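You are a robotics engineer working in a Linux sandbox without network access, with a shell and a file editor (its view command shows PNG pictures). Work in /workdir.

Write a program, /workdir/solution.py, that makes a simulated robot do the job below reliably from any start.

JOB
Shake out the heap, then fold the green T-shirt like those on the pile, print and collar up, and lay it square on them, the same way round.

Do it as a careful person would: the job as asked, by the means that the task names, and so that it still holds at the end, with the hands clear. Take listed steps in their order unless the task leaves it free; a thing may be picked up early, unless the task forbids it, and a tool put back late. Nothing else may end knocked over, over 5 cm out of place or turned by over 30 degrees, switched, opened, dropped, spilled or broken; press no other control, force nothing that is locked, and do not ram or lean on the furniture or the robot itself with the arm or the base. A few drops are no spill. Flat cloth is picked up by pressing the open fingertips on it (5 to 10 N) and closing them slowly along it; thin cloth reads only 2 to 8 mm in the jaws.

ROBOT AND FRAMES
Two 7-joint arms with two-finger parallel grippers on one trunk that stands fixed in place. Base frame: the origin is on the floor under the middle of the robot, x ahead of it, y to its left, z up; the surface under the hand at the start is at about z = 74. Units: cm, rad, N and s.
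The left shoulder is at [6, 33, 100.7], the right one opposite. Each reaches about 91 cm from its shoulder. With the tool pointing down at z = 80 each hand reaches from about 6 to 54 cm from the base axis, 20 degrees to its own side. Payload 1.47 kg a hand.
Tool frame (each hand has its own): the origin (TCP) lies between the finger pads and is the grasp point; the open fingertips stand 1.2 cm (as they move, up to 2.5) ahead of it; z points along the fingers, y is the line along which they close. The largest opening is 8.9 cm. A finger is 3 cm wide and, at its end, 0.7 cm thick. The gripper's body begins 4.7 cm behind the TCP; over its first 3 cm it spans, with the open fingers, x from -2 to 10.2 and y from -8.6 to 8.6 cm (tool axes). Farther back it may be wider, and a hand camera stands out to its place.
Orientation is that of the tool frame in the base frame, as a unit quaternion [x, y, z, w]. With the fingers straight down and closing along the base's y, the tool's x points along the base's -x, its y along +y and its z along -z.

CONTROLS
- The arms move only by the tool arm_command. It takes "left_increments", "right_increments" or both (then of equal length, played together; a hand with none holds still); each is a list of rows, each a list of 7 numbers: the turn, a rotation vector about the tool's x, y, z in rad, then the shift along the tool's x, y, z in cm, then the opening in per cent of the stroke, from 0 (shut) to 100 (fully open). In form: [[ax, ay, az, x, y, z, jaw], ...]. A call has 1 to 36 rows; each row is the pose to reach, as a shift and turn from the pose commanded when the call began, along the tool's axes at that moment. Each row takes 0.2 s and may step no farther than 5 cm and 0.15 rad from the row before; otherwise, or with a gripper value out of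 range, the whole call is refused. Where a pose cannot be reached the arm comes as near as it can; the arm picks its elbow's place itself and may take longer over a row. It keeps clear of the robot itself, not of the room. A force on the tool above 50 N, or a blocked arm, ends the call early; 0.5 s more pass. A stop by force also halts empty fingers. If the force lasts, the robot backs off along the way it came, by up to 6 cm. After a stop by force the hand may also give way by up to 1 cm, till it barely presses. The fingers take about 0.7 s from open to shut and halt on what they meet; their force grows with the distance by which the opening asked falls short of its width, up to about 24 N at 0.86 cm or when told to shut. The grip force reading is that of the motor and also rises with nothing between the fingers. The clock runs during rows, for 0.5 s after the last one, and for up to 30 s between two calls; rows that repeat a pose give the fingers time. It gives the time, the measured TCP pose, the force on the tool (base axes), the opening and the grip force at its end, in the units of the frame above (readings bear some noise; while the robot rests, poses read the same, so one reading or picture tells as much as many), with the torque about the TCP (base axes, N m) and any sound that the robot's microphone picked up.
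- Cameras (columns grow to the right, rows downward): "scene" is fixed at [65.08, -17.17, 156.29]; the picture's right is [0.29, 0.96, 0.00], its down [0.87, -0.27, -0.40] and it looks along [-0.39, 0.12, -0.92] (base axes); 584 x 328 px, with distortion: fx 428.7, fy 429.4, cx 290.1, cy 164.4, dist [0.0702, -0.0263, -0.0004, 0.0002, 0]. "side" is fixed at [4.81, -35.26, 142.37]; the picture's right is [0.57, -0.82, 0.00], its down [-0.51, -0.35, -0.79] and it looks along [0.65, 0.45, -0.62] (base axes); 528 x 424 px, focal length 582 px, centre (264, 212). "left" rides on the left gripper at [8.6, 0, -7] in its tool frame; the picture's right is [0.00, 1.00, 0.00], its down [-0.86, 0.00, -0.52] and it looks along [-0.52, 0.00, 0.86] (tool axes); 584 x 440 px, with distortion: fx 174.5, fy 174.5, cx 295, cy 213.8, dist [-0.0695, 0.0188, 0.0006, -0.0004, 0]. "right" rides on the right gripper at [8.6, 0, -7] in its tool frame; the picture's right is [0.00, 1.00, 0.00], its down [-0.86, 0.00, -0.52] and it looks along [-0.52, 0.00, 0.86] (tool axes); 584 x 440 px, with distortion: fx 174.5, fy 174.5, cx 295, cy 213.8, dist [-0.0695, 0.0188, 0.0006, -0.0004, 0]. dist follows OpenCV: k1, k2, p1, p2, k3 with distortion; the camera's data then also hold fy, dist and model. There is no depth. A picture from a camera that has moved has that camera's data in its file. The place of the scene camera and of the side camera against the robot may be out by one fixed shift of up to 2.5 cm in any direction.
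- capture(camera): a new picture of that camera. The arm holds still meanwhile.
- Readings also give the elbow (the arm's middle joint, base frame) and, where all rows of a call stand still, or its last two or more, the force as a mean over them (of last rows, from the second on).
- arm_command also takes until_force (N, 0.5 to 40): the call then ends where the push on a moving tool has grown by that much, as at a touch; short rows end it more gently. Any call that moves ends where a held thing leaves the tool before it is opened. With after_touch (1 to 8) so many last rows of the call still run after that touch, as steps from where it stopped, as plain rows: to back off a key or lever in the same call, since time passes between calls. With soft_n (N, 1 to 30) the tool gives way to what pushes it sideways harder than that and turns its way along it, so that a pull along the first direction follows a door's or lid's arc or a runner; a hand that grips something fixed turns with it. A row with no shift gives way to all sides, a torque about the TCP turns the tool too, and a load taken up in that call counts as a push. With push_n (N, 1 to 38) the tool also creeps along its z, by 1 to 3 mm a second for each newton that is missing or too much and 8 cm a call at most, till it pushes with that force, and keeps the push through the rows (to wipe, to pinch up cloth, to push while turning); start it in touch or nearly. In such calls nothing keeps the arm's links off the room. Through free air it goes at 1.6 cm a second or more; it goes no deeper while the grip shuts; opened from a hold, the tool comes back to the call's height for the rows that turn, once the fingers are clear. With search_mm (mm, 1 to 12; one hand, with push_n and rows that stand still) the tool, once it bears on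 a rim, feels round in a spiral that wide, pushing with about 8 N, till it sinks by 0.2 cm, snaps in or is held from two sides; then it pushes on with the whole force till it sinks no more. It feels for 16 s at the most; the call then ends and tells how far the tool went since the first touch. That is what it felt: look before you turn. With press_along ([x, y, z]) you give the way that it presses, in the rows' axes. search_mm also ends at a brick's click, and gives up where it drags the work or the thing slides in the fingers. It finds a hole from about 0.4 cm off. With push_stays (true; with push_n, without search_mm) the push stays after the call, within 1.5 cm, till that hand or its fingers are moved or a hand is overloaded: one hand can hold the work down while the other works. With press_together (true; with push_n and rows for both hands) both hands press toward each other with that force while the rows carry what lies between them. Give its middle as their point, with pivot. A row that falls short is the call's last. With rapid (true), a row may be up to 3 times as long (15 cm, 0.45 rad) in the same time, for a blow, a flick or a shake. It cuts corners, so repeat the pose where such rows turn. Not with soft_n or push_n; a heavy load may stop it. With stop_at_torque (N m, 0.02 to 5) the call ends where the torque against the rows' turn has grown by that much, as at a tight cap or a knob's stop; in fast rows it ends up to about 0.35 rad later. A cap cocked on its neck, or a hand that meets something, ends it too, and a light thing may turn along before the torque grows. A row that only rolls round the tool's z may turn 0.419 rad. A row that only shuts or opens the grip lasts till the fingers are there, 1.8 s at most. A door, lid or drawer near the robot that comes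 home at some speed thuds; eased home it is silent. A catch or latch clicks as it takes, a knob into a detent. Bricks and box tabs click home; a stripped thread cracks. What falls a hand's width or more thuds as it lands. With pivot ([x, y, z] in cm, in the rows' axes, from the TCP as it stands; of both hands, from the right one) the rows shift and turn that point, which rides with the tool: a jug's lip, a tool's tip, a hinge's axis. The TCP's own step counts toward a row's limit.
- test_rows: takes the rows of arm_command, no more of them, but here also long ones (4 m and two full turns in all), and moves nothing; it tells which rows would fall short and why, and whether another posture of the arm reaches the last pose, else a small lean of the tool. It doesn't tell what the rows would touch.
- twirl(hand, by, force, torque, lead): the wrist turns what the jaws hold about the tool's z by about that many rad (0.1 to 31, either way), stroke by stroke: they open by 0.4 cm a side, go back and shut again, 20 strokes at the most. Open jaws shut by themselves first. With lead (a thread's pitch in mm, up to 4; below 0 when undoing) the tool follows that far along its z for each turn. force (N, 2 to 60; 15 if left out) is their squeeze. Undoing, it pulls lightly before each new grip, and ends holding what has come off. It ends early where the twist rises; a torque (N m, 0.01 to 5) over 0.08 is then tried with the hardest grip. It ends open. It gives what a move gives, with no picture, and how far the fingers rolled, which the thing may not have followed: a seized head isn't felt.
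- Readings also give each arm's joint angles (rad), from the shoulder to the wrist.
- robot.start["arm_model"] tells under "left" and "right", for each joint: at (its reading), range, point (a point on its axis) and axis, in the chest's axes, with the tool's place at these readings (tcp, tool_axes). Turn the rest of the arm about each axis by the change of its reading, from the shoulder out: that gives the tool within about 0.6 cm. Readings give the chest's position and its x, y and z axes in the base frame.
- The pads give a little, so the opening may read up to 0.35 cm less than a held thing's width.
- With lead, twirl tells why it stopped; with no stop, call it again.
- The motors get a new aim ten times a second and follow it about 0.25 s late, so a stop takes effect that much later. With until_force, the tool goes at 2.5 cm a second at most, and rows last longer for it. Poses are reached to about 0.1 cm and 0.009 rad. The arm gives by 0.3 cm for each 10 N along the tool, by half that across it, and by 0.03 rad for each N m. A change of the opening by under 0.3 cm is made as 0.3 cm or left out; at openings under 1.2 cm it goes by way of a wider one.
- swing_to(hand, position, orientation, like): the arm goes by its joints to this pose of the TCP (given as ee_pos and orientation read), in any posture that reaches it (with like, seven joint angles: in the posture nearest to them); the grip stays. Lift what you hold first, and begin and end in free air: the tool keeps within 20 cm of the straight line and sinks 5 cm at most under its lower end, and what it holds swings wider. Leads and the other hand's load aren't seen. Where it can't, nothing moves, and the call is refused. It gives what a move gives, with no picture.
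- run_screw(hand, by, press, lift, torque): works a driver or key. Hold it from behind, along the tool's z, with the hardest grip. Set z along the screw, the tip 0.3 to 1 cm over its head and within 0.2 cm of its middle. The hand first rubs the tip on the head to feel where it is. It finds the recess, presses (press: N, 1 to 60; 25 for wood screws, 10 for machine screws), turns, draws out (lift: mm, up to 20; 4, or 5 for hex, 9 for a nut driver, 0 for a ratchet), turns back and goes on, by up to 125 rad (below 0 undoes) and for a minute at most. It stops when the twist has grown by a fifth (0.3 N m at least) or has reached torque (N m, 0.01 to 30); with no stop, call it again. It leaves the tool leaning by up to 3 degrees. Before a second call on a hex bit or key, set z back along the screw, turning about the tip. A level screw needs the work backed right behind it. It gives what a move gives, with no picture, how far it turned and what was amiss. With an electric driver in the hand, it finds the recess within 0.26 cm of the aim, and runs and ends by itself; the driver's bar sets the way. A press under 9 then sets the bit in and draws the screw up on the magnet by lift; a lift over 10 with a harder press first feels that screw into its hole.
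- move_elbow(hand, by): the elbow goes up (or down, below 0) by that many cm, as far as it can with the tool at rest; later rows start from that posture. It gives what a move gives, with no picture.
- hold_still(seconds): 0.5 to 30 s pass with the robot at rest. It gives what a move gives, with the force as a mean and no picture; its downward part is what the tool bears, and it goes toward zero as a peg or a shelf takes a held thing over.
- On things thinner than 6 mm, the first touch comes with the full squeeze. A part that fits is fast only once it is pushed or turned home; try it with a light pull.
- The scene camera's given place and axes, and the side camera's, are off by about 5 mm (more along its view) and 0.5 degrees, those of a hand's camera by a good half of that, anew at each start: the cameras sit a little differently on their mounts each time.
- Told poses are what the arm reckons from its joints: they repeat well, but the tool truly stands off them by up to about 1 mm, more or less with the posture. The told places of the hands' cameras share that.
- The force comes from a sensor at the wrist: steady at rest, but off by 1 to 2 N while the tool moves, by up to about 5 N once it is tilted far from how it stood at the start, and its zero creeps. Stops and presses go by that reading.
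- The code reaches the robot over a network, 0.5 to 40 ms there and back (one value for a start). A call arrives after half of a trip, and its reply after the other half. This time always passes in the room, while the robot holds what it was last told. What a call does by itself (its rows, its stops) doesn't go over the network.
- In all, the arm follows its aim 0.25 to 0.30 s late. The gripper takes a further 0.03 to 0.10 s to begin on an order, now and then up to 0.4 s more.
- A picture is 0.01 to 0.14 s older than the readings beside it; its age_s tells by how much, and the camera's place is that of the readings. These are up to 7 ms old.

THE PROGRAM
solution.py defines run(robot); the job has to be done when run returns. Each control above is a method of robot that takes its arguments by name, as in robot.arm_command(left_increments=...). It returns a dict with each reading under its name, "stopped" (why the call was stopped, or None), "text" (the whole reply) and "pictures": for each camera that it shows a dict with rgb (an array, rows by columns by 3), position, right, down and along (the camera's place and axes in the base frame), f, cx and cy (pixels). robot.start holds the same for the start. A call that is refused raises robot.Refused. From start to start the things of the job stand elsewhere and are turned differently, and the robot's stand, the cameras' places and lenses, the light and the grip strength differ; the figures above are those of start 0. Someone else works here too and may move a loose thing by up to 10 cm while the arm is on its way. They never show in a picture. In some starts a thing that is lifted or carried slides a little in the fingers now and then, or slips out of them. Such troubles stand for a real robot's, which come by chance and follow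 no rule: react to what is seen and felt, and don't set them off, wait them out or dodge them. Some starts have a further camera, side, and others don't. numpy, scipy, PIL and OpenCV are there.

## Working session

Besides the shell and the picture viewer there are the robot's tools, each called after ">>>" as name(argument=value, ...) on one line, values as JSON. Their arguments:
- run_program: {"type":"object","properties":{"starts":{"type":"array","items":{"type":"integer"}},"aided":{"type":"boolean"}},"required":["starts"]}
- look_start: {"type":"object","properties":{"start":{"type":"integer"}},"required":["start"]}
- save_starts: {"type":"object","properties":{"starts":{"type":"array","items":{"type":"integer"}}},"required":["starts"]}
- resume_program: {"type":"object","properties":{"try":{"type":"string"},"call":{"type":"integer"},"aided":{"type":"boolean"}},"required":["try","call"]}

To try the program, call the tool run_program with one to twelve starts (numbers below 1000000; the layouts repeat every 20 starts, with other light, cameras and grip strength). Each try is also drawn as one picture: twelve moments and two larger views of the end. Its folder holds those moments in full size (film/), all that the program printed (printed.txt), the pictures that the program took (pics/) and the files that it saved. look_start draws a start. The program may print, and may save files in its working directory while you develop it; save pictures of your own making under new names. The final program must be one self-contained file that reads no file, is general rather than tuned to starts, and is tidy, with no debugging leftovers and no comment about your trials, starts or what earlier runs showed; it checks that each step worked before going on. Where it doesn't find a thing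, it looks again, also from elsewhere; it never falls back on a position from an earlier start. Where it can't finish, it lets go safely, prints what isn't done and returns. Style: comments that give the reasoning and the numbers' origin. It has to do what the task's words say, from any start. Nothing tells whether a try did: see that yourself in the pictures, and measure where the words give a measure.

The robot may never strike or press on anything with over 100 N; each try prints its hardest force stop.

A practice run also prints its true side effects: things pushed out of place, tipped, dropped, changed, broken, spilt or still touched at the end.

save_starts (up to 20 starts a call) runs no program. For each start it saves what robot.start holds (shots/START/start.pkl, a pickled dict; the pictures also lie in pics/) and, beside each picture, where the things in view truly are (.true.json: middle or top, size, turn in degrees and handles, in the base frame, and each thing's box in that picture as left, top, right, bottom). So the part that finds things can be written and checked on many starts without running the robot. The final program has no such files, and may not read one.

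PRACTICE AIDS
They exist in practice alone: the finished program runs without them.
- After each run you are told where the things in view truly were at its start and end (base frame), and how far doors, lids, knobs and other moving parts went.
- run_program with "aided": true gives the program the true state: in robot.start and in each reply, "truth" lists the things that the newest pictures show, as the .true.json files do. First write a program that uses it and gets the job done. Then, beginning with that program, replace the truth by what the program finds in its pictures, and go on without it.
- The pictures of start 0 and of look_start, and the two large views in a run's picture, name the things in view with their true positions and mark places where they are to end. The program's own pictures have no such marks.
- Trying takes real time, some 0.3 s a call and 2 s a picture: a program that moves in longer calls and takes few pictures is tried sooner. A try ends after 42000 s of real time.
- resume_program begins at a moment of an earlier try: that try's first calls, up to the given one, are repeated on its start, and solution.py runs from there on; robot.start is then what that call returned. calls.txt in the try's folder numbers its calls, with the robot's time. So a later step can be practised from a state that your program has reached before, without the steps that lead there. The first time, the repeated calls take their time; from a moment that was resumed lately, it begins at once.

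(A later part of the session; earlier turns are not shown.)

```bash
cd /workdir; ls; ls dev; ls runs | head -50; wc -l dev/*.py; cat dev/cloth.py
```

```text
dev
pics
runs
shots
solution.py
start0
view
cloth.py
explib.py
geo.py
jit.py
mock0.py
montage.py
orth.py
render.py
slog.sh
t1.py
tile.py
002_start0
003_start1
003_start10
003_start11
003_start12
003_start2
003_start3
003_start4
003_start5
003_start6
003_start7
003_start8
003_start9
004_start0
004_start1
004_start2
004_start3
004_start4
004_start5
005_start0
005_start1
005_start2
005_start3
005_start5
005_start7
  216 dev/cloth.py
   49 dev/explib.py
   27 dev/geo.py
  157 dev/jit.py
   18 dev/mock0.py
   12 dev/montage.py
    7 dev/orth.py
   60 dev/render.py
   15 dev/t1.py
   14 dev/tile.py
  575 total
"""Rehearsal cloth: small-step XPBD T-shirt with self contact. Units cm, s."""
import numpy as np, cv2
from scipy.spatial import Delaunay
from jit import jit
HS=16383
@jit
def broad(X:'v',V:'v',nv:'n',T:'i',nt:'n',E:'i',ne:'n',R:'v',m:'s',horizon:'s',head:'i',nxt:'i',item:'i',LO:'v',HI:'v',VF:'i',EE:'i',cnt:'i',cap:'n'):
    for i in range(HS+1): head[i]=-1
    k=0
    for t in range(nt):
        a=X[T[3*t]]; b=X[T[3*t+1]]; c=X[T[3*t+2]]
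        lo=min(min(a,b),c)-m; hi=max(max(a,b),c)+m; LO[t]=lo; HI[t]=hi
        lo=(lo+500.)*0.4; hi=(hi+500.)*0.4
        for ix in range(int(vx(lo)),min(int(vx(hi)),int(vx(lo))+3)+1):
            for iy in range(int(vy(lo)),min(int(vy(hi)),int(vy(lo))+3)+1):
                for iz in range(int(vz(lo)),min(int(vz(hi)),int(vz(lo))+3)+1):
                    h=(ix*1009+iy*31+iz*7919)&HS; item[k]=t; nxt[k]=head[h]; head[h]=k; k+=1
    n=0
    for i in range(nv):
        p=X[i]; q=(p+500.)*0.4; k=head[(int(vx(q))*1009+int(vy(q))*31+int(vz(q))*7919)&HS]
        while k>=0:
            t=item[k]; k=nxt[k]
            if anygt(LO[t],p) or anygt(p,HI[t]): continue
            if T[3*t]==i or T[3*t+1]==i or T[3*t+2]==i: continue
            if n<cap: VF[2*n]=i; VF[2*n+1]=t; n+=1
    cnt[0]=n
    for i in range(HS+1): head[i]=-1
    n=0
    for e in range(ne):
        i0=E[2*e]; i1=E[2*e+1]; a=X[i0]; b=X[i1]; lo=min(a,b); hi=max(a,b); LO[e]=lo-m; HI[e]=hi+m
        q=((a+b)*0.5+500.)*0.4; cx=int(vx(q)); cy=int(vy(q)); cz=int(vz(q))
        for ix in range(cx-1,cx+2):
            for iy in range(cy-1,cy+2):
                for iz in range(cz-1,cz+2):
                    k=head[(ix*1009+iy*31+iz*7919)&HS]
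                    while k>=0:
                        t=k; k=nxt[k]
                        if anygt(LO[t],hi) or anygt(lo,HI[t]): continue
                        j0=E[2*t]; j1=E[2*t+1]
                        if j0==i0 or j0==i1 or j1==i0 or j1==i1: continue
                        c=X[j0]; d1=b-a; d2=X[j1]-c; r=a-c; aa=dot(d1,d1); ee=dot(d2,d2); f=dot(d2,r); cc=dot(d1,r); bb=dot(d1,d2)
                        u=min(max((bb*f-cc*ee)/(aa*ee-bb*bb+1e-6),0.),1.); w=min(max((bb*u+f)/ee,0.),1.); u=min(max((bb*w-cc)/aa,0.),1.)
                        r=r+d1*u-d2*w
                        if dot(r,r)<m*m and n<cap: EE[2*n]=e; EE[2*n+1]=t; n+=1
        h=(cx*1009+cy*31+cz*7919)&HS; nxt[e]=head[h]; head[h]=e
    cnt[1]=n
    return 0
@jit
def narrow(X:'v',V:'v',W:'f',T:'i',E:'i',VF:'i',EE:'i',cnt:'i',th:'s',hz:'s',CI:'i',CD:'v',cap:'n',off:'i'):
    n=0
    for k in range(cnt[0]):
        i=VF[2*k]; t=VF[2*k+1]*3; ia=T[t]; ib=T[t+1]; ic=T[t+2]
        a=X[ia]; e1=X[ib]-a; e2=X[ic]-a; p=X[i]-a; d11=dot(e1,e1); d12=dot(e1,e2); d22=dot(e2,e2); p1=dot(p,e1); p2=dot(p,e2)
        den=1./(d11*d22-d12*d12+1e-9); u=(d22*p1-d12*p2)*den; v=(d11*p2-d12*p1)*den; w=1.-u-v
        if min(min(u,v),w)<-0.2: continue
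        u=max(u,0.); v=max(v,0.); w=max(w,0.); den=1./(u+v+w); u*=den; v*=den; w*=den
        d=p-e1*u-e2*v; l=sqrt(dot(d,d))+1e-9; d=d/l
        r=V[i]-V[ia]*w-V[ib]*u-V[ic]*v
        if l>th+0.04+max(-dot(r,d),0.)*hz*1.5 or n>=cap: continue
        if off[i]+off[ia]+off[ib]+off[ic]>0: continue
        m=W[i]+W[ia]*w*w+W[ib]*u*u+W[ic]*v*v
        if m<0.03: continue
        CI[4*n]=i; CI[4*n+1]=ia; CI[4*n+2]=ib; CI[4*n+3]=ic; CD[2*n]=vec(1.,-w,-u,-v); CD[2*n+1]=vec(vx(d),vy(d),vz(d),1./m); n+=1
    for k in range(cnt[1]):
        t=EE[2*k]*2; i=E[t]; ia=E[t+1]; t=EE[2*k+1]*2; ib=E[t]; ic=E[t+1]
        a=X[i]; c=X[ib]; e1=X[ia]-a; e2=X[ic]-c; r=a-c; aa=dot(e1,e1); ee=dot(e2,e2); f=dot(e2,r); cc=dot(e1,r); bb=dot(e1,e2)
        u=(bb*f-cc*ee)/(aa*ee-bb*bb+1e-5); w=(bb*u+f)/ee
        if min(u,w)<-0.1 or max(u,w)>1.1: continue
        w=min(max(w,0.),1.); u=min(max((bb*w-cc)/aa,0.),1.)
        d=r+e1*u-e2*w; l=sqrt(dot(d,d))+1e-9; d=d/l; v=1.-u; z=1.-w
        r=V[i]*v+V[ia]*u-V[ib]*z-V[ic]*w
        if l>th+0.02+max(-dot(r,d),0.)*hz*1.5 or n>=cap: continue
        if off[i]+off[ia]+off[ib]+off[ic]>0: continue
        m=W[i]*v*v+W[ia]*u*u+W[ib]*z*z+W[ic]*w*w
        if m<0.03: continue
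        CI[4*n]=i; CI[4*n+1]=ia; CI[4*n+2]=ib; CI[4*n+3]=ic; CD[2*n]=vec(v,u,-z,-w); CD[2*n+1]=vec(vx(d),vy(d),vz(d),1./m); n+=1
    return n
@jit
def sub(X:'v',P:'v',V:'v',W:'f',nv:'n',E:'i',EL:'f',ne:'n',B:'i',BK:'v',BA:'f',nb:'n',CI:'i',CD:'v',nc:'n',BOX:'v',nbox:'n',h:'s',steps:'n',th:'s',mu:'s',mug:'s',damp:'s',soft:'s',al:'s',visc:'s'):
    g=vec(0.,0.,-981.)*h; up=vec(0.,0.,1.)
    for it in range(steps):
        for i in range(nv):
            v=V[i]
            if W[i]>0.: v=v*damp+g
            P[i]=X[i]; X[i]=X[i]+v*h
        for e in range(ne):
            i=E[2*e]; j=E[2*e+1]; a=X[i]; b=X[j]; d=a-b; l=sqrt(dot(d,d))+1e-9; c=l-EL[e]; wi=W[i]; wj=W[j]
            c=max(c,c*soft)
            d=d*(c/(l*(wi+wj+al))); X[i]=a-d*wi; X[j]=b+d*wj
        for e in range(nb):
            i=B[4*e]; j=B[4*e+1]; m=B[4*e+2]; n=B[4*e+3]; k=BK[e]; a=X[i]; b=X[j]; c=X[m]; d=X[n]
            k0=vx(k); k1=vy(k); k2=vz(k); k3=vw(k); q=(b-a)*k1+(c-a)*k2+(d-a)*k3; v=P[i]; v=q-((P[j]-v)*k1+(P[m]-v)*k2+(P[n]-v)*k3)
            q=(q+v*visc)*BA[e]
            X[i]=a-q*(k0*W[i]); X[j]=b-q*(k1*W[j]); X[m]=c-q*(k2*W[m]); X[n]=d-q*(k3*W[n])
        for e in range(nc):
            i=CI[4*e]; j=CI[4*e+1]; m=CI[4*e+2]; n=CI[4*e+3]; k=CD[2*e]; nn=CD[2*e+1]; a=X[i]; b=X[j]; c=X[m]; d=X[n]
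            k1=vy(k); k2=vz(k); k3=vw(k); q=(b-a)*k1+(c-a)*k2+(d-a)*k3; l=th-dot(q,nn)
            if l<=0.: continue
            v=P[i]; v=q-((P[j]-v)*k1+(P[m]-v)*k2+(P[n]-v)*k3); vn=dot(v,nn); l=min(l,max(-vn,0.)+0.002); v=v-nn*vn
            q=(nn*l-v*min(mu*l/(sqrt(dot(v,v))+1e-9),1.))*vw(nn); q=vec(vx(q),vy(q),vz(q))
            X[i]=a+q*(vx(k)*W[i]); X[j]=b+q*(k1*W[j]); X[m]=c+q*(k2*W[m]); X[n]=d+q*(k3*W[n])
        for i in range(nv):
            a=X[i]
            if W[i]>0. and vz(a)<6.:
                for e in range(nbox):
                    q=a-BOX[4*e]; k=BOX[4*e+1]; k0=BOX[4*e+2]; k1=cross(up,k0); q=vec(dot(q,k0),dot(q,k1),vz(q))
                    d=q-min(max(q,-k),k); l=dot(d,d)
                    if l>0.25: continue
                    l=sqrt(l)
                    if l<1e-6: nn=up; l=0.05
                    else: nn=(k0*vx(d)+k1*vy(d)+up*vz(d))/l; l=0.5-l
                    v=a-P[i]; vn=dot(v,nn); l=min(l,max(-vn,0.)+0.01); v=v-nn*vn
                    a=a+nn*l-v*min(mug*BOX[4*e+3]*l/(sqrt(dot(v,v))+1e-9),1.)
                X[i]=a
            V[i]=(a-P[i])/h
    return 0
@jit
def crossings(X:'v',T:'i',VF:'i',cnt:'i',NB:'i',NS:'i',off:'i'):
    n=0
    for k in range(cnt[0]):
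        i=VF[2*k]; t=VF[2*k+1]*3; ia=T[t]; ib=T[t+1]; ic=T[t+2]; a=X[ia]; e1=X[ib]-a; e2=X[ic]-a; nn=cross(e1,e2); p=X[i]-a; s=dot(p,nn)
        for q in range(NS[i],NS[i+1]):
            j=NB[q]
            if j==ia or j==ib or j==ic: continue
            r=X[j]-a; u=dot(r,nn)
            if u*s>=0.: continue
            r=p+(r-p)*(s/(s-u)); u=dot(cross(e1,r),nn); v=dot(cross(r,e2),nn)
            if u>0. and v>0. and u+v<dot(nn,nn):
                n+=1
                if abs(s)<abs(dot(X[j]-a,nn)): off[i]=1
                else: off[j]=1
    return n
# half outline (lateral, below the collar points)
HALF=dict(neck=(7.3,0.),sh=(20.5,7.6),S=(35.6,20.3),cuff=(27.3,31.6),pit=(23.3,29.5),hem=(23.6,64.))
def mesh(d=1.6):
    def seg(a,b,first=False):
        a,b=np.array(a),np.array(b); n=max(1,round(np.linalg.norm(b-a)/d)); return [a+(b-a)*t for t in np.arange(0 if first else 1,n+1)/n]
    H=HALF; top=seg(H['neck'],H['sh'],True)+seg(H['sh'],H['S']); cuff=seg(H['S'],H['cuff'])[:-1]; side=seg(H['cuff'],H['pit'],True)+seg(H['pit'],H['hem'])
    hem=seg(H['hem'],(-H['hem'][0],64.))[:-1]; mir=lambda L:[p*[-1,1] for p in L[::-1]]
    UV=[]; PAN=[]; T=[]; shared={}; TP=[]
    for pan,depth in ((0,7.5),(1,1.8)):
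        n=12 if pan==0 else 9; neck=[np.array([-7.3*np.cos(a),depth*np.sin(a)]) for a in (np.arange(1,n+2)*np.pi/(n+2) if pan==0 else np.arccos(1-2*np.arange(1,n)/n))]
        parts=[(top,1),(cuff,0),(side,1),(hem,0),(mir(side),1),(mir(cuff),0),(mir(top),1),(neck,0)]
        Bd=np.array([p for L,_ in parts for p in L]); sm=[k for L,k in parts for p in L]; poly=Bd.astype(np.float32)
        G=np.array([(i*d+(j%2)*d/2+pan*.5*d,j*d*.866+pan*.45) for j in range(50) for i in range(-26,26)])
        G=G[[cv2.pointPolygonTest(poly,tuple(map(float,p)),True)>.62*d for p in G]]
        Pt=np.vstack([Bd,G]); tri=Delaunay(Pt).simplices; tri=tri[[cv2.pointPolygonTest(poly,tuple(map(float,Pt[t].mean(0))),True)>.05 for t in tri]]
        ids=[]
        for k,p in enumerate(Pt):
            if k<len(sm) and sm[k]:
                key=tuple(np.round(p,3))
                if key not in shared: shared[key]=len(UV); UV.append(p); PAN.append(.5)
                ids.append(shared[key])
            else: ids.append(len(UV)); UV.append(p); PAN.append(pan)
        ids=np.array(ids); PANa=np.array(PAN)
        for t in ids[tri]:
            if pan==1 and (PANa[t]==.5).all(): continue
            T.append(t); TP.append(pan)
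    return np.array(UV),np.array(PAN),np.array(T,np.int32),np.array(TP)
class Cloth:
    def __init__(s,ell=1.25,mu=.5,mug=.5,damp=1.6,th=.16):
        s.UV,s.PAN,s.T,s.TP=mesh(); s.n=n=len(s.UV); s.h=1/2000; s.mu,s.mug,s.damp,s.th=mu,mug,damp,th
        U=s.UV; ed={}
        for k,t in enumerate(s.T):
            for a in range(3): ed.setdefault(tuple(sorted((t[a],t[(a+1)%3]))),[]).append((t[(a+2)%3],s.TP[k]))
        keys=list(ed); rs=np.random.RandomState(0); keys=[keys[i] for i in rs.permutation(len(keys))]
        s.E=np.array(keys,np.int32); s.EL=np.linalg.norm(U[s.E[:,0]]-U[s.E[:,1]],axis=1).astype(np.float32)
        cr=lambda a,b:abs(a[0]*b[1]-a[1]*b[0]); cot=lambda a,b:a@b/cr(a,b); B=[];K=[];A=[]
        for (i,j) in keys:
            o=ed[i,j]
            if len(o)!=2 or o[0][1]!=o[1][1]: continue
            m,q=o[0][0],o[1][0]; e=U[j]-U[i]
            c1,c2,c3,c4=cot(e,U[m]-U[i]),cot(e,U[q]-U[i]),cot(-e,U[m]-U[j]),cot(-e,U[q]-U[j])
            k=np.array([c3+c4,c1+c2,-c1-c3,-c2-c4]); ar=(cr(e,U[m]-U[i])+cr(e,U[q]-U[i]))/2
            kap=981*ell**3/ar/2.2*s.h**2; B.append((i,j,m,q)); K.append(k); A.append(kap/(1+kap*11*(k@k)))
        s.B=np.array(B,np.int32); s.BK=np.array(K,np.float32); s.BA=np.array(A,np.float32)
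        nb=[[] for _ in range(n)]
        for i,j in keys: nb[i].append(j); nb[j].append(i)
        s.NB=np.array(sum(nb,[]),np.int32); s.NS=np.cumsum([0]+[len(x) for x in nb]).astype(np.int32)
        s.X=np.zeros((n,4),np.float32); s.V=s.X.copy(); s.P=s.X.copy(); s.W=np.ones(n,np.float32); s.off=np.zeros(n,np.int32)
        s.pile=None; s.set_boxes(); s.tick=0; s.ncross=0; s.still=0
    O=np.array([50,0,74.])
    def set_boxes(s):
        bx=[((59,-16.7,74-4),(36,65.2,4),0,1),((-2,0,70),(20,46,4),0,1),((44.5,-65,74),(17.5,13.8,2.2),0,1)]
        if s.pile is not None: bx.append(((*s.pile[:2],74),(17.8,13.9,3.5),s.pile[2],1.2))
        s.BOX=np.array([[[*(np.array(c)-s.O),0],[*(np.array(h)-.42),0],[np.cos(a),np.sin(a),0,0],[m]*4] for c,h,a,m in bx],np.float32)
    @property
    def x(s): return s.X[:,:3]+s.O
    def flat(s,top,ang,face_up,z=74.3):
        """collar middle at top; hem lies in direction ang"""
        u=np.array([np.cos(ang),np.sin(ang)]); v=np.array([-u[1],u[0]])*(1 if face_up else -1)
        s.X[:,:2]=np.array(top)+s.UV[:,:1]*v+s.UV[:,1:]*u-s.O[:2]; s.X[:,2]=z-74+(.5-s.PAN)*.24*(1 if face_up else -1); s.V[:]=0; s.still=0
    def near(s,u,v,pan=None):
        d=np.linalg.norm(s.UV-[u,v],axis=1)
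        if pan is not None: d[s.PAN==1-pan]=99
        return int(np.argmin(d))
    def step(s,pins=None):
        """20 ms; pins = (indices, world targets)"""
        s.W[:]=1; moving=False
        if pins is not None and len(pins[0]):
            s.W[pins[0]]=0; vp=(pins[1]-s.O-s.X[pins[0],:3])/.02; moving=np.abs(vp).max()>.05
        if moving: s.still=0
        if s.still>15: return
        w=WORK
        for k in range(5):
            if s.W.min()==0: s.V[pins[0],:3]=vp
            if k==0 or (k==3 and s.vmax>25):
                s.vmax=float(np.abs(s.V[:,:3]).max())
                broad(s.X,s.V,s.n,s.T,len(s.T),s.E,len(s.E),s.X,s.th+(.55 if s.vmax>10 else .3),0.,*w[:8],CAP)
                s.off[:]=0; s.ncross=crossings(s.X,s.T,w[5],w[7],s.NB,s.NS,s.off)
            s.nc=narrow(s.X,s.V,s.W,s.T,s.E,w[5],w[6],w[7],s.th,.004,w[8],w[9],CAP,s.off)
            sub(s.X,s.P,s.V,s.W,s.n,s.E,s.EL,len(s.E),s.B,s.BK,s.BA,len(s.B),w[8],w[9],s.nc,s.BOX,len(s.BOX),s.h,8,s.th,s.mu,s.mug,1-s.damp*s.h,.08,.15,10.)
        s.still=s.still+1 if np.percentile(np.abs(s.V[:,:3]).max(1),99)<1.2 else 0
CAP=400000
WORK=[np.zeros(HS+1,np.int32),np.zeros(400000,np.int32),np.zeros(400000,np.int32),np.zeros((12000,4),np.float32),np.zeros((12000,4),np.float32),
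      np.zeros(2*CAP,np.int32),np.zeros(2*CAP,np.int32),np.zeros(2,np.int32),np.zeros(4*CAP,np.int32),np.zeros((2*CAP,4),np.float32)]
```

```bash
cd /workdir; cat dev/jit.py; cat dev/render.py; cat dev/t1.py
```

```text
"""Tiny Python-subset -> x86-64 (AVX) compiler. Types: int64 and float4 (scalars are broadcast).
Argument annotations: 'v' float4 array, 'f' float32 array, 'i' int32 array, 'n' int, 's' float, 'x' 4-vector."""
import ast, inspect, textwrap, struct, mmap, ctypes, numpy as np
GP=[0,1,2,6,7,8,9,10,11]
class Comp:
    def __init__(s,fn):
        s.g=fn.__globals__; s.f=ast.parse(textwrap.dedent(inspect.getsource(fn))).body[0]
        s.b=bytearray(); s.var={}; s.lab={}; s.fix=[]; s.cons={}; s.nl=0; s.loops=[]; s.off=0
        s.args=[(a.arg,a.annotation.value) for a in s.f.args.args]
        for n,k in s.args: s.slot(n,{'n':'I','s':'V','x':'V'}.get(k,'P'+k))
        s.b+=b'\x53'; s.rr(0x8B,3,7); s.end=s.new()      # rbx = frame
        s.block(s.f.body); s.put(s.end); s.b+=b'\x5b\xc3'
        for p,l in s.fix: s.b[p:p+4]=struct.pack('<i',s.lab[l]-p-4)
    def slot(s,n,t):
        if n not in s.var: s.var[n]=(s.off,t); s.off+=16
        assert s.var[n][1]==t,(n,t,s.var[n]); return s.var[n][0]
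    def const(s,raw):
        if raw not in s.cons: s.cons[raw]=s.off; s.off+=16
        return s.cons[raw]
    def new(s): s.nl+=1; return s.nl
    def put(s,l): s.lab[l]=len(s.b)
    def jmp(s,l,cc=None):
        s.b+=b'\xe9' if cc is None else bytes([0x0f,0x80|cc]); s.fix.append((len(s.b),l)); s.b+=b'\0'*4
    def modrm(s,r,m):
        if isinstance(m,int): return bytes([0xc0|(r&7)<<3|m&7]),m>>3
        base,d=m
        if -128<=d<128: return bytes([0x40|(r&7)<<3|base&7])+struct.pack('<b',d),base>>3
        return bytes([0x80|(r&7)<<3|base&7])+struct.pack('<i',d),base>>3
    def rr(s,op,r,m,w=1):
        mb,B=s.modrm(r,m); s.b+=bytes([0x40|w<<3|(r>>3)<<2|B])+(bytes([op]) if op<256 else op.to_bytes(2,'big'))+mb
    def vex(s,op,r,v,m,pp=0,mm=1,w=0,imm=None):
        mb,B=s.modrm(r,m); s.b+=bytes([0xc4,(~(r>>3)&1)<<7|1<<6|(~B&1)<<5|mm,w<<7|(~v&15)<<3|pp,op])+mb+(b'' if imm is None else bytes([imm]))
    def cval(s,e):
        if isinstance(e,ast.Constant): return e.value
        if isinstance(e,ast.Name) and e.id not in s.var and isinstance(s.g.get(e.id),(int,float)): return s.g[e.id]
        if isinstance(e,ast.UnaryOp) and isinstance(e.op,ast.USub) and s.cval(e.operand) is not None: return -s.cval(e.operand)
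    def ty(s,e):
        c=s.cval(e)
        if c is not None: return 'I' if isinstance(c,int) else 'V'
        if isinstance(e,ast.Name): return s.var[e.id][1]
        if isinstance(e,ast.Subscript): return 'I' if s.var[e.value.id][1]=='Pi' else 'V'
        if isinstance(e,ast.UnaryOp): return s.ty(e.operand)
        if isinstance(e,ast.BinOp): return 'V' if 'V' in (s.ty(e.left),s.ty(e.right)) else 'I'
        if e.func.id in('min','max'): return 'V' if 'V' in map(s.ty,e.args) else 'I'
        return 'I' if e.func.id in('int','anygt') else 'V'
    def addr(s,e,g,x):
        o,t=s.var[e.value.id]; sh=4 if t=='Pv' else 2; i=e.slice; d=0
        if isinstance(i,ast.BinOp) and isinstance(i.op,ast.Add) and s.cval(i.right) is not None: d=s.cval(i.right); i=i.left
        if s.cval(i) is not None: s.rr(0x8B,GP[g],(3,o)); return GP[g],(s.cval(i)+d)<<sh
        s.I(i,g,x); s.rr(0xC1,4,GP[g]); s.b.append(sh); s.rr(0x03,GP[g],(3,o)); return GP[g],d<<sh
    def iop(s,e,g,x):
        if isinstance(e,ast.Name) and e.id in s.var: assert s.var[e.id][1]=='I',e.id; return (3,s.var[e.id][0])
        s.I(e,g,x); return GP[g]
    def I(s,e,g,x):
        r=GP[g]; c=s.cval(e); assert s.ty(e)=='I',ast.unparse(e)
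        if c is not None: s.rr(0xC7,0,r); s.b+=struct.pack('<i',c)
        elif isinstance(e,ast.Name): s.rr(0x8B,r,(3,s.var[e.id][0]))
        elif isinstance(e,ast.Subscript): s.rr(0x63,r,s.addr(e,g,x))
        elif isinstance(e,ast.UnaryOp): s.I(e.operand,g,x); s.rr(0xF7,3,r)
        elif isinstance(e,ast.BinOp):
            s.I(e.left,g,x); k=type(e.op)
            if k in(ast.LShift,ast.RShift): s.rr(0xC1,4 if k is ast.LShift else 7,r); s.b.append(s.cval(e.right))
            else: s.rr({ast.Add:3,ast.Sub:0x2B,ast.Mult:0x0FAF,ast.BitAnd:0x23,ast.BitXor:0x33,ast.BitOr:0x0B}[k],r,s.iop(e.right,g+1,x))
        elif e.func.id=='int': s.V(e.args[0],g,x); s.vex(0x2C,r,0,x,pp=2,w=1)
        elif e.func.id=='anygt':
            s.V(e.args[0],g,x); s.vex(0xC2,x,x,s.vop(e.args[1],g,x+1),imm=14); s.vex(0x50,r,0,x); s.rr(0x83,4,r); s.b.append(7)
        else:
            s.I(e.args[0],g,x); s.I(e.args[1],g+1,x); s.rr(0x3B,r,GP[g+1]); s.rr(0x0F4F if e.func.id=='min' else 0x0F4C,r,GP[g+1])
    def vop(s,e,g,x):
        c=s.cval(e)
        if c is not None: return (3,s.const(struct.pack('<f',c)*4))
        if isinstance(e,ast.Name) and s.var[e.id][1]=='V': return (3,s.var[e.id][0])
        if isinstance(e,ast.Subscript) and s.var[e.value.id][1]=='Pv': return s.addr(e,g,x)
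        s.V(e,g,x); return x
    def perm(s,d,a,imm): s.vex(0x04,d,0,a,pp=1,mm=3,imm=imm)
    def V(s,e,g,x):
        assert x<13
        if s.cval(e) is None and s.ty(e)=='I':
            s.I(e,g,x); s.vex(0x57,x,x,x); s.vex(0x2A,x,x,GP[g],pp=2,w=1); s.perm(x,x,0)
        elif s.cval(e) is not None or isinstance(e,ast.Name) or isinstance(e,ast.Subscript) and s.var[e.value.id][1]=='Pv': s.vex(0x10,x,0,s.vop(e,g,x))
        elif isinstance(e,ast.Subscript): s.vex(0x18,x,0,s.addr(e,g,x),pp=1,mm=2)
        elif isinstance(e,ast.UnaryOp): s.V(e.operand,g,x); s.vex(0x57,x,x,(3,s.const(b'\0\0\0\x80'*4)))
        elif isinstance(e,ast.BinOp): s.V(e.left,g,x); s.vex({ast.Add:0x58,ast.Sub:0x5C,ast.Mult:0x59,ast.Div:0x5E}[type(e.op)],x,x,s.vop(e.right,g,x+1))
        else:
            f=e.func.id; a=e.args; s.V(a[0],g,x)
            if f in('min','max'): s.vex(0x5D if f=='min' else 0x5F,x,x,s.vop(a[1],g,x+1))
            elif f=='sqrt': s.vex(0x51,x,0,x)
            elif f=='abs': s.vex(0x54,x,x,(3,s.const(b'\xff\xff\xff\x7f'*4)))
            elif f in('vx','vy','vz','vw'): s.perm(x,x,0x55*'xyzw'.index(f[1]))
            elif f=='dot':
                s.vex(0x59,x,x,s.vop(a[1],g,x+1)); s.perm(x+1,x,0); s.perm(x+2,x,0x55); s.perm(x,x,0xAA); s.vex(0x58,x+1,x+1,x+2); s.vex(0x58,x,x,x+1)
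            elif f=='cross':
                s.V(a[1],g,x+1); s.perm(x+2,x,0xC9); s.perm(x+3,x+1,0xC9); s.vex(0x59,x,x,x+3); s.vex(0x59,x+2,x+2,x+1); s.vex(0x5C,x,x,x+2); s.perm(x,x,0xC9)
            elif f=='vec':
                for k in (1,2,3):
                    s.vex(0x0C,x,x,s.vop(a[k] if k<len(a) else ast.Constant(0.),g,x+1),pp=1,mm=3,imm=1<<k)
            else: assert f=='float',f
    def cond(s,e,l,want):
        if isinstance(e,ast.BoolOp):
            if isinstance(e.op,ast.Or)==want:
                for v in e.values: s.cond(v,l,want)
            else:
                sk=s.new()
                for v in e.values[:-1]: s.cond(v,sk,not want)
                s.cond(e.values[-1],l,want); s.put(sk)
        elif isinstance(e,ast.UnaryOp) and isinstance(e.op,ast.Not): s.cond(e.operand,l,not want)
        elif isinstance(e,ast.Compare):
            a,b=e.left,e.comparators[0]; k=[ast.Lt,ast.GtE,ast.LtE,ast.Gt,ast.Eq,ast.NotEq].index(type(e.ops[0]))
            if 'V' in(s.ty(a),s.ty(b)): s.V(a,0,0); s.vex(0x2E,0,0,s.vop(b,0,1)); cc=[2,3,6,7,4,5][k]
            else: s.I(a,0,0); s.rr(0x3B,0,s.iop(b,1,0)); cc=[12,13,14,15,4,5][k]
            s.jmp(l,cc if want else cc^1)
        else: s.I(e,0,0); s.rr(0x85,0,0); s.jmp(l,5 if want else 4)
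    def assign(s,t,v):
        if isinstance(t,ast.Name):
            ty=s.var[t.id][1] if t.id in s.var else s.ty(v)
            if ty=='I': s.I(v,0,0); s.rr(0x89,0,(3,s.slot(t.id,'I')))
            else: s.V(v,0,0); s.vex(0x11,0,0,(3,s.slot(t.id,'V')))
        else:
            k=s.var[t.value.id][1]
            if k=='Pi': s.I(v,0,0); s.rr(0x89,0,s.addr(t,1,0),w=0)
            else: s.V(v,0,0); s.vex(0x11,0,0,s.addr(t,0,1),pp=2*(k=='Pf'))
    def block(s,body):
        for e in body:
            if isinstance(e,ast.Assign): s.assign(e.targets[0],e.value)
            elif isinstance(e,ast.AugAssign): s.assign(e.target,ast.BinOp(e.target,e.op,e.value))
            elif isinstance(e,ast.If):
                a,b=s.new(),s.new(); s.cond(e.test,a,False); s.block(e.body)
                if e.orelse: s.jmp(b)
                s.put(a); s.block(e.orelse); s.put(b)
            elif isinstance(e,(ast.For,ast.While)):
                top,nxt,out=s.new(),s.new(),s.new(); test=getattr(e,'test',None)
                if test is None:
                    a=e.iter.args; a=[ast.Constant(0)]*(len(a)==1)+a; lim=ast.Name('_%d'%top)
                    s.assign(e.target,a[0]); s.assign(lim,a[1]); test=ast.Compare(e.target,[ast.Lt()],[lim])
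                s.put(top); s.cond(test,out,False); s.loops.append((nxt,out)); s.block(e.body); s.loops.pop(); s.put(nxt)
                if isinstance(e,ast.For): s.assign(e.target,ast.BinOp(e.target,ast.Add(),a[2] if len(a)>2 else ast.Constant(1)))
                s.jmp(top); s.put(out)
            elif isinstance(e,ast.Continue): s.jmp(s.loops[-1][0])
            elif isinstance(e,ast.Break): s.jmp(s.loops[-1][1])
            elif isinstance(e,ast.Return): s.I(e.value,0,0); s.jmp(s.end)
            else: assert isinstance(e,ast.Expr)
def jit(fn):
    c=Comp(fn); m=mmap.mmap(-1,len(c.b)+64,prot=7); m.write(bytes(c.b))
    f=ctypes.CFUNCTYPE(ctypes.c_int64,ctypes.c_void_p)(ctypes.addressof(ctypes.c_char.from_buffer(m)))
    fr=mmap.mmap(-1,c.off+64); ad=ctypes.addressof(ctypes.c_char.from_buffer(fr))
    for raw,o in c.cons.items(): fr[o:o+16]=raw
    def call(*a):
        assert len(a)==len(c.args)
        for i,((n,k),v) in enumerate(zip(c.args,a)):
            if k=='n': struct.pack_into('<q',fr,16*i,int(v))
            elif k=='s': struct.pack_into('<4f',fr,16*i,v,v,v,v)
            elif k=='x': struct.pack_into('<4f',fr,16*i,*(list(v)+[0])[:4])
            else:
                assert v.dtype==(np.int32 if k=='i' else np.float32) and v.flags.c_contiguous,n
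                struct.pack_into('<Q',fr,16*i,v.ctypes.data)
        return f(ad)
    call.keep=m; return call
import numpy as np, cv2
from jit import jit
from geo import project
@jit
def raster(P:'v',T:'i',nt:'n',Z:'f',OUT:'v',w:'n',h:'n'):
    for t in range(nt):
        a=P[T[3*t]]; b=P[T[3*t+1]]; c=P[T[3*t+2]]; lo=min(min(a,b),c); hi=max(max(a,b),c)
        if vx(lo)<-5000. or vx(hi)-vx(lo)>400. or vy(hi)-vy(lo)>400.: continue
        e1=b-a; e2=c-a; d=vz(cross(e1,e2))
        if abs(d)<1e-9: continue
        for y in range(max(int(vy(lo)),0),min(int(vy(hi))+2,h)):
            for x in range(max(int(vx(lo)),0),min(int(vx(hi))+2,w)):
                p=vec(float(x),float(y),0.)-a; u=vz(cross(p,e2))/d; v=vz(cross(e1,p))/d
                if u<0. or v<0. or u+v>1.: continue
                z=vz(a+e1*u+e2*v); k=y*w+x
                if z<Z[k]: Z[k]=z; OUT[k]=vec(float(t),u,v,z)
    return 0
def draw(P,T,w,h,Z=None):
    P4=np.zeros((len(P),4),np.float32); P4[:,:3]=P; Z=np.full((h,w),1e9,np.float32) if Z is None else Z; O=np.full((h,w,4),-1,np.float32)
    raster(P4,np.ascontiguousarray(T,np.int32),len(T),Z,O,w,h); return O,Z
GREEN=np.array([52,92,70.])
def texture(front):
    s=8; im=np.empty((68*s,76*s,3),np.float32); im[:]=GREEN; q=lambda L:np.int32([[(u+38)*s,(v+1)*s] for u,v in L])
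    d=7.5 if front else 1.8
    cv2.polylines(im,[q([(-8.2*np.cos(a),(d+1)*np.sin(a)) for a in np.linspace(0,np.pi,20)])],False,tuple(GREEN*.85),2*s)
    if front:
        cv2.fillPoly(im,[q([(-2.2,15),(2.2,15),(2.2,17),(3.5,16.8),(3.3,20.5),(0,26.3),(-3.3,20.5),(-3.5,16.8),(-2.2,17)])],(205,190,125))
        cv2.putText(im,'BRACKENHOP',(int((38-7.9)*s),int(30.9*s)),0,.62,(215,215,205),3); cv2.putText(im,'HOMEBREW CLUB',(int((38-7.6)*s),int(33.4*s)),0,.46,(190,175,115),1)
    return cv2.GaussianBlur(im,(0,0),1)
TEX=[texture(1),texture(0)]
def shade(c,O,view):
    """colours of the pixels that show cloth"""
    m=O[...,0]>=0; t=O[m,0].astype(int); u,v=O[m,1:2],O[m,2:3]; T=c.T[t]; x=c.x
    mix=lambda A:A[T[:,0]]*(1-u-v)+A[T[:,1]]*u+A[T[:,2]]*v
    fn=np.cross(x[c.T[:,1]]-x[c.T[:,0]],x[c.T[:,2]]-x[c.T[:,0]]); fn/=np.linalg.norm(fn,axis=1,keepdims=True)+1e-9
    vn=np.zeros((c.n,3))
    for k in range(3): np.add.at(vn,c.T[:,k],fn*np.where((c.PAN[c.T[:,k]]==.5)&(c.TP==1),0,1)[:,None])
    n=mix(vn); n/=np.linalg.norm(n,axis=1,keepdims=True)+1e-9; eye=view-mix(x) if np.ndim(view) else np.array([0,0,1.])
    n*=np.sign((n*eye).sum(1,keepdims=True)); uv=np.clip(((mix(c.UV)+[38,1])*8).astype(int),0,[607,543])
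    outside=((fn[t]*eye).sum(1)<0)==(c.TP[t]==0)
    col=np.where(((c.TP[t]==0)&outside)[:,None],TEX[0][uv[:,1],uv[:,0]],TEX[1][uv[:,1],uv[:,0]])
    return m,col*(.66+.3*n[:,2:]+.14*(n@[.5,.6,0])[:,None])
def views(c,label='',sc=5,win=((15,100),(-55,50))):
    """top view with height shading, front and side view"""
    x=c.x; (x0,x1),(y0,y1)=win; w,h=int((y1-y0)*sc),int((x1-x0)*sc)
    O,Z=draw(np.c_[(y1-x[:,1])*sc,(x1-x[:,0])*sc,-x[:,2]],c.T,w,h); im=np.full((h,w,3),150.,np.float32)
    if c.pile is not None:
        a=c.pile[2]; R=np.array([[np.cos(a),-np.sin(a)],[np.sin(a),np.cos(a)]]); p=np.array([[1,1],[1,-1],[-1,-1],[-1,1]])*[18.3,14]@R.T+c.pile[:2]
        pp=[np.int32(np.c_[(y1-p[:,1])*sc,(x1-p[:,0])*sc])]; cv2.fillPoly(im,pp,(110,110,160))
    m,col=shade(c,O,0); im[m]=col*1.5; H=np.where(m,-Z,74).astype(np.float32); im*=np.clip(1+np.clip(H-cv2.GaussianBlur(H,(0,0),3),-.6,.3)*.9,.3,1.3)[...,None]
    if c.pile is not None: cv2.polylines(im,pp,True,(255,0,0),1)
    im=np.clip(im,0,255).astype(np.uint8)
    for v in range(20,100,10): cv2.putText(im,str(v),(0,int((x1-v)*sc)+3),0,.3,(0,0,0))
    for v in range(-50,50,10): cv2.putText(im,str(v),(int((y1-v)*sc)-6,h-2),0,.3,(0,0,0))
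    if x[:,2].max()>92:
        ctr=x.mean(0); zt=x[:,2].max()+3; k=0
        for P,eye,ww in ((np.c_[(ctr[1]-x[:,1]+40)*3,(zt-x[:,2])*3,x[:,0]],ctr-[1e3,0,0],240),(np.c_[(x[:,0]-ctr[0]+20)*3,(zt-x[:,2])*3,x[:,1]],ctr-[0,1e3,0],120)):
            O,Z=draw(P,c.T,ww,240); sub=np.full((240,ww,3),200.); m,col=shade(c,O,eye); sub[m]=col*2; Zs=np.where(m,Z,Z[m].max() if m.any() else 0).astype(np.float32)
            sub*=np.clip(1-np.clip(Zs-cv2.GaussianBlur(Zs,(0,0),2),0,1)*.6*m,.3,1)[...,None]; im[:240,w-360+k:w-360+k+ww]=np.clip(sub,0,255)[:h]; k+=ww
    cv2.putText(im,label,(18,14),0,.45,(255,255,0),1); return im[:,:,::-1].copy()
import time,numpy as np
from cloth import *; from render import *; from tile import tile
c=Cloth(); print(c.n,len(c.T),len(c.E)); c.flat((85,-15),np.pi,True); ims=[]
def run(c,ids,paths,T):
    p0=[c.x[i].copy() for i in ids]; n=int(T/.02); t0=time.time()
    for k in range(1,n+1):
        t=k/n; t=t*t*(3-2*t); c.step((np.concatenate(ids),np.vstack([p+(np.array(g)-p.mean(0))*t if g is not None else p for p,g in zip(p0,paths)])) if ids else None)
    print('%.1f s/s'%((time.time()-t0)/T),c.nc,c.ncross,WORK[7],c.x[:,2].min())
pat=lambda u,v:np.where(np.linalg.norm(c.UV-[u,v],axis=1)<1.6)[0]
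run(c,[],[],.5); ims.append(views(c))
S=pat(33,20.5); run(c,[S],[(50,-5,162)],3); run(c,[S],[None],2); ims.append(views(c))
for n,uv in dict(A=(-23.6,64),B=(23.6,64),S2=(-35.6,20.3),neck=(0,1.8)).items(): print(n,c.x[c.near(*uv)])
A=pat(-22,62); run(c,[S,A],[(34,-44,128),(34,21,128)],3); run(c,[S,A],[None,None],1); ims.append(views(c))
run(c,[S,A],[(82,-44,79),(82,21,79)],3.2); run(c,[],[],1); ims.append(views(c))
tile(ims,'/workdir/view/t.jpg',2,525,425)
```

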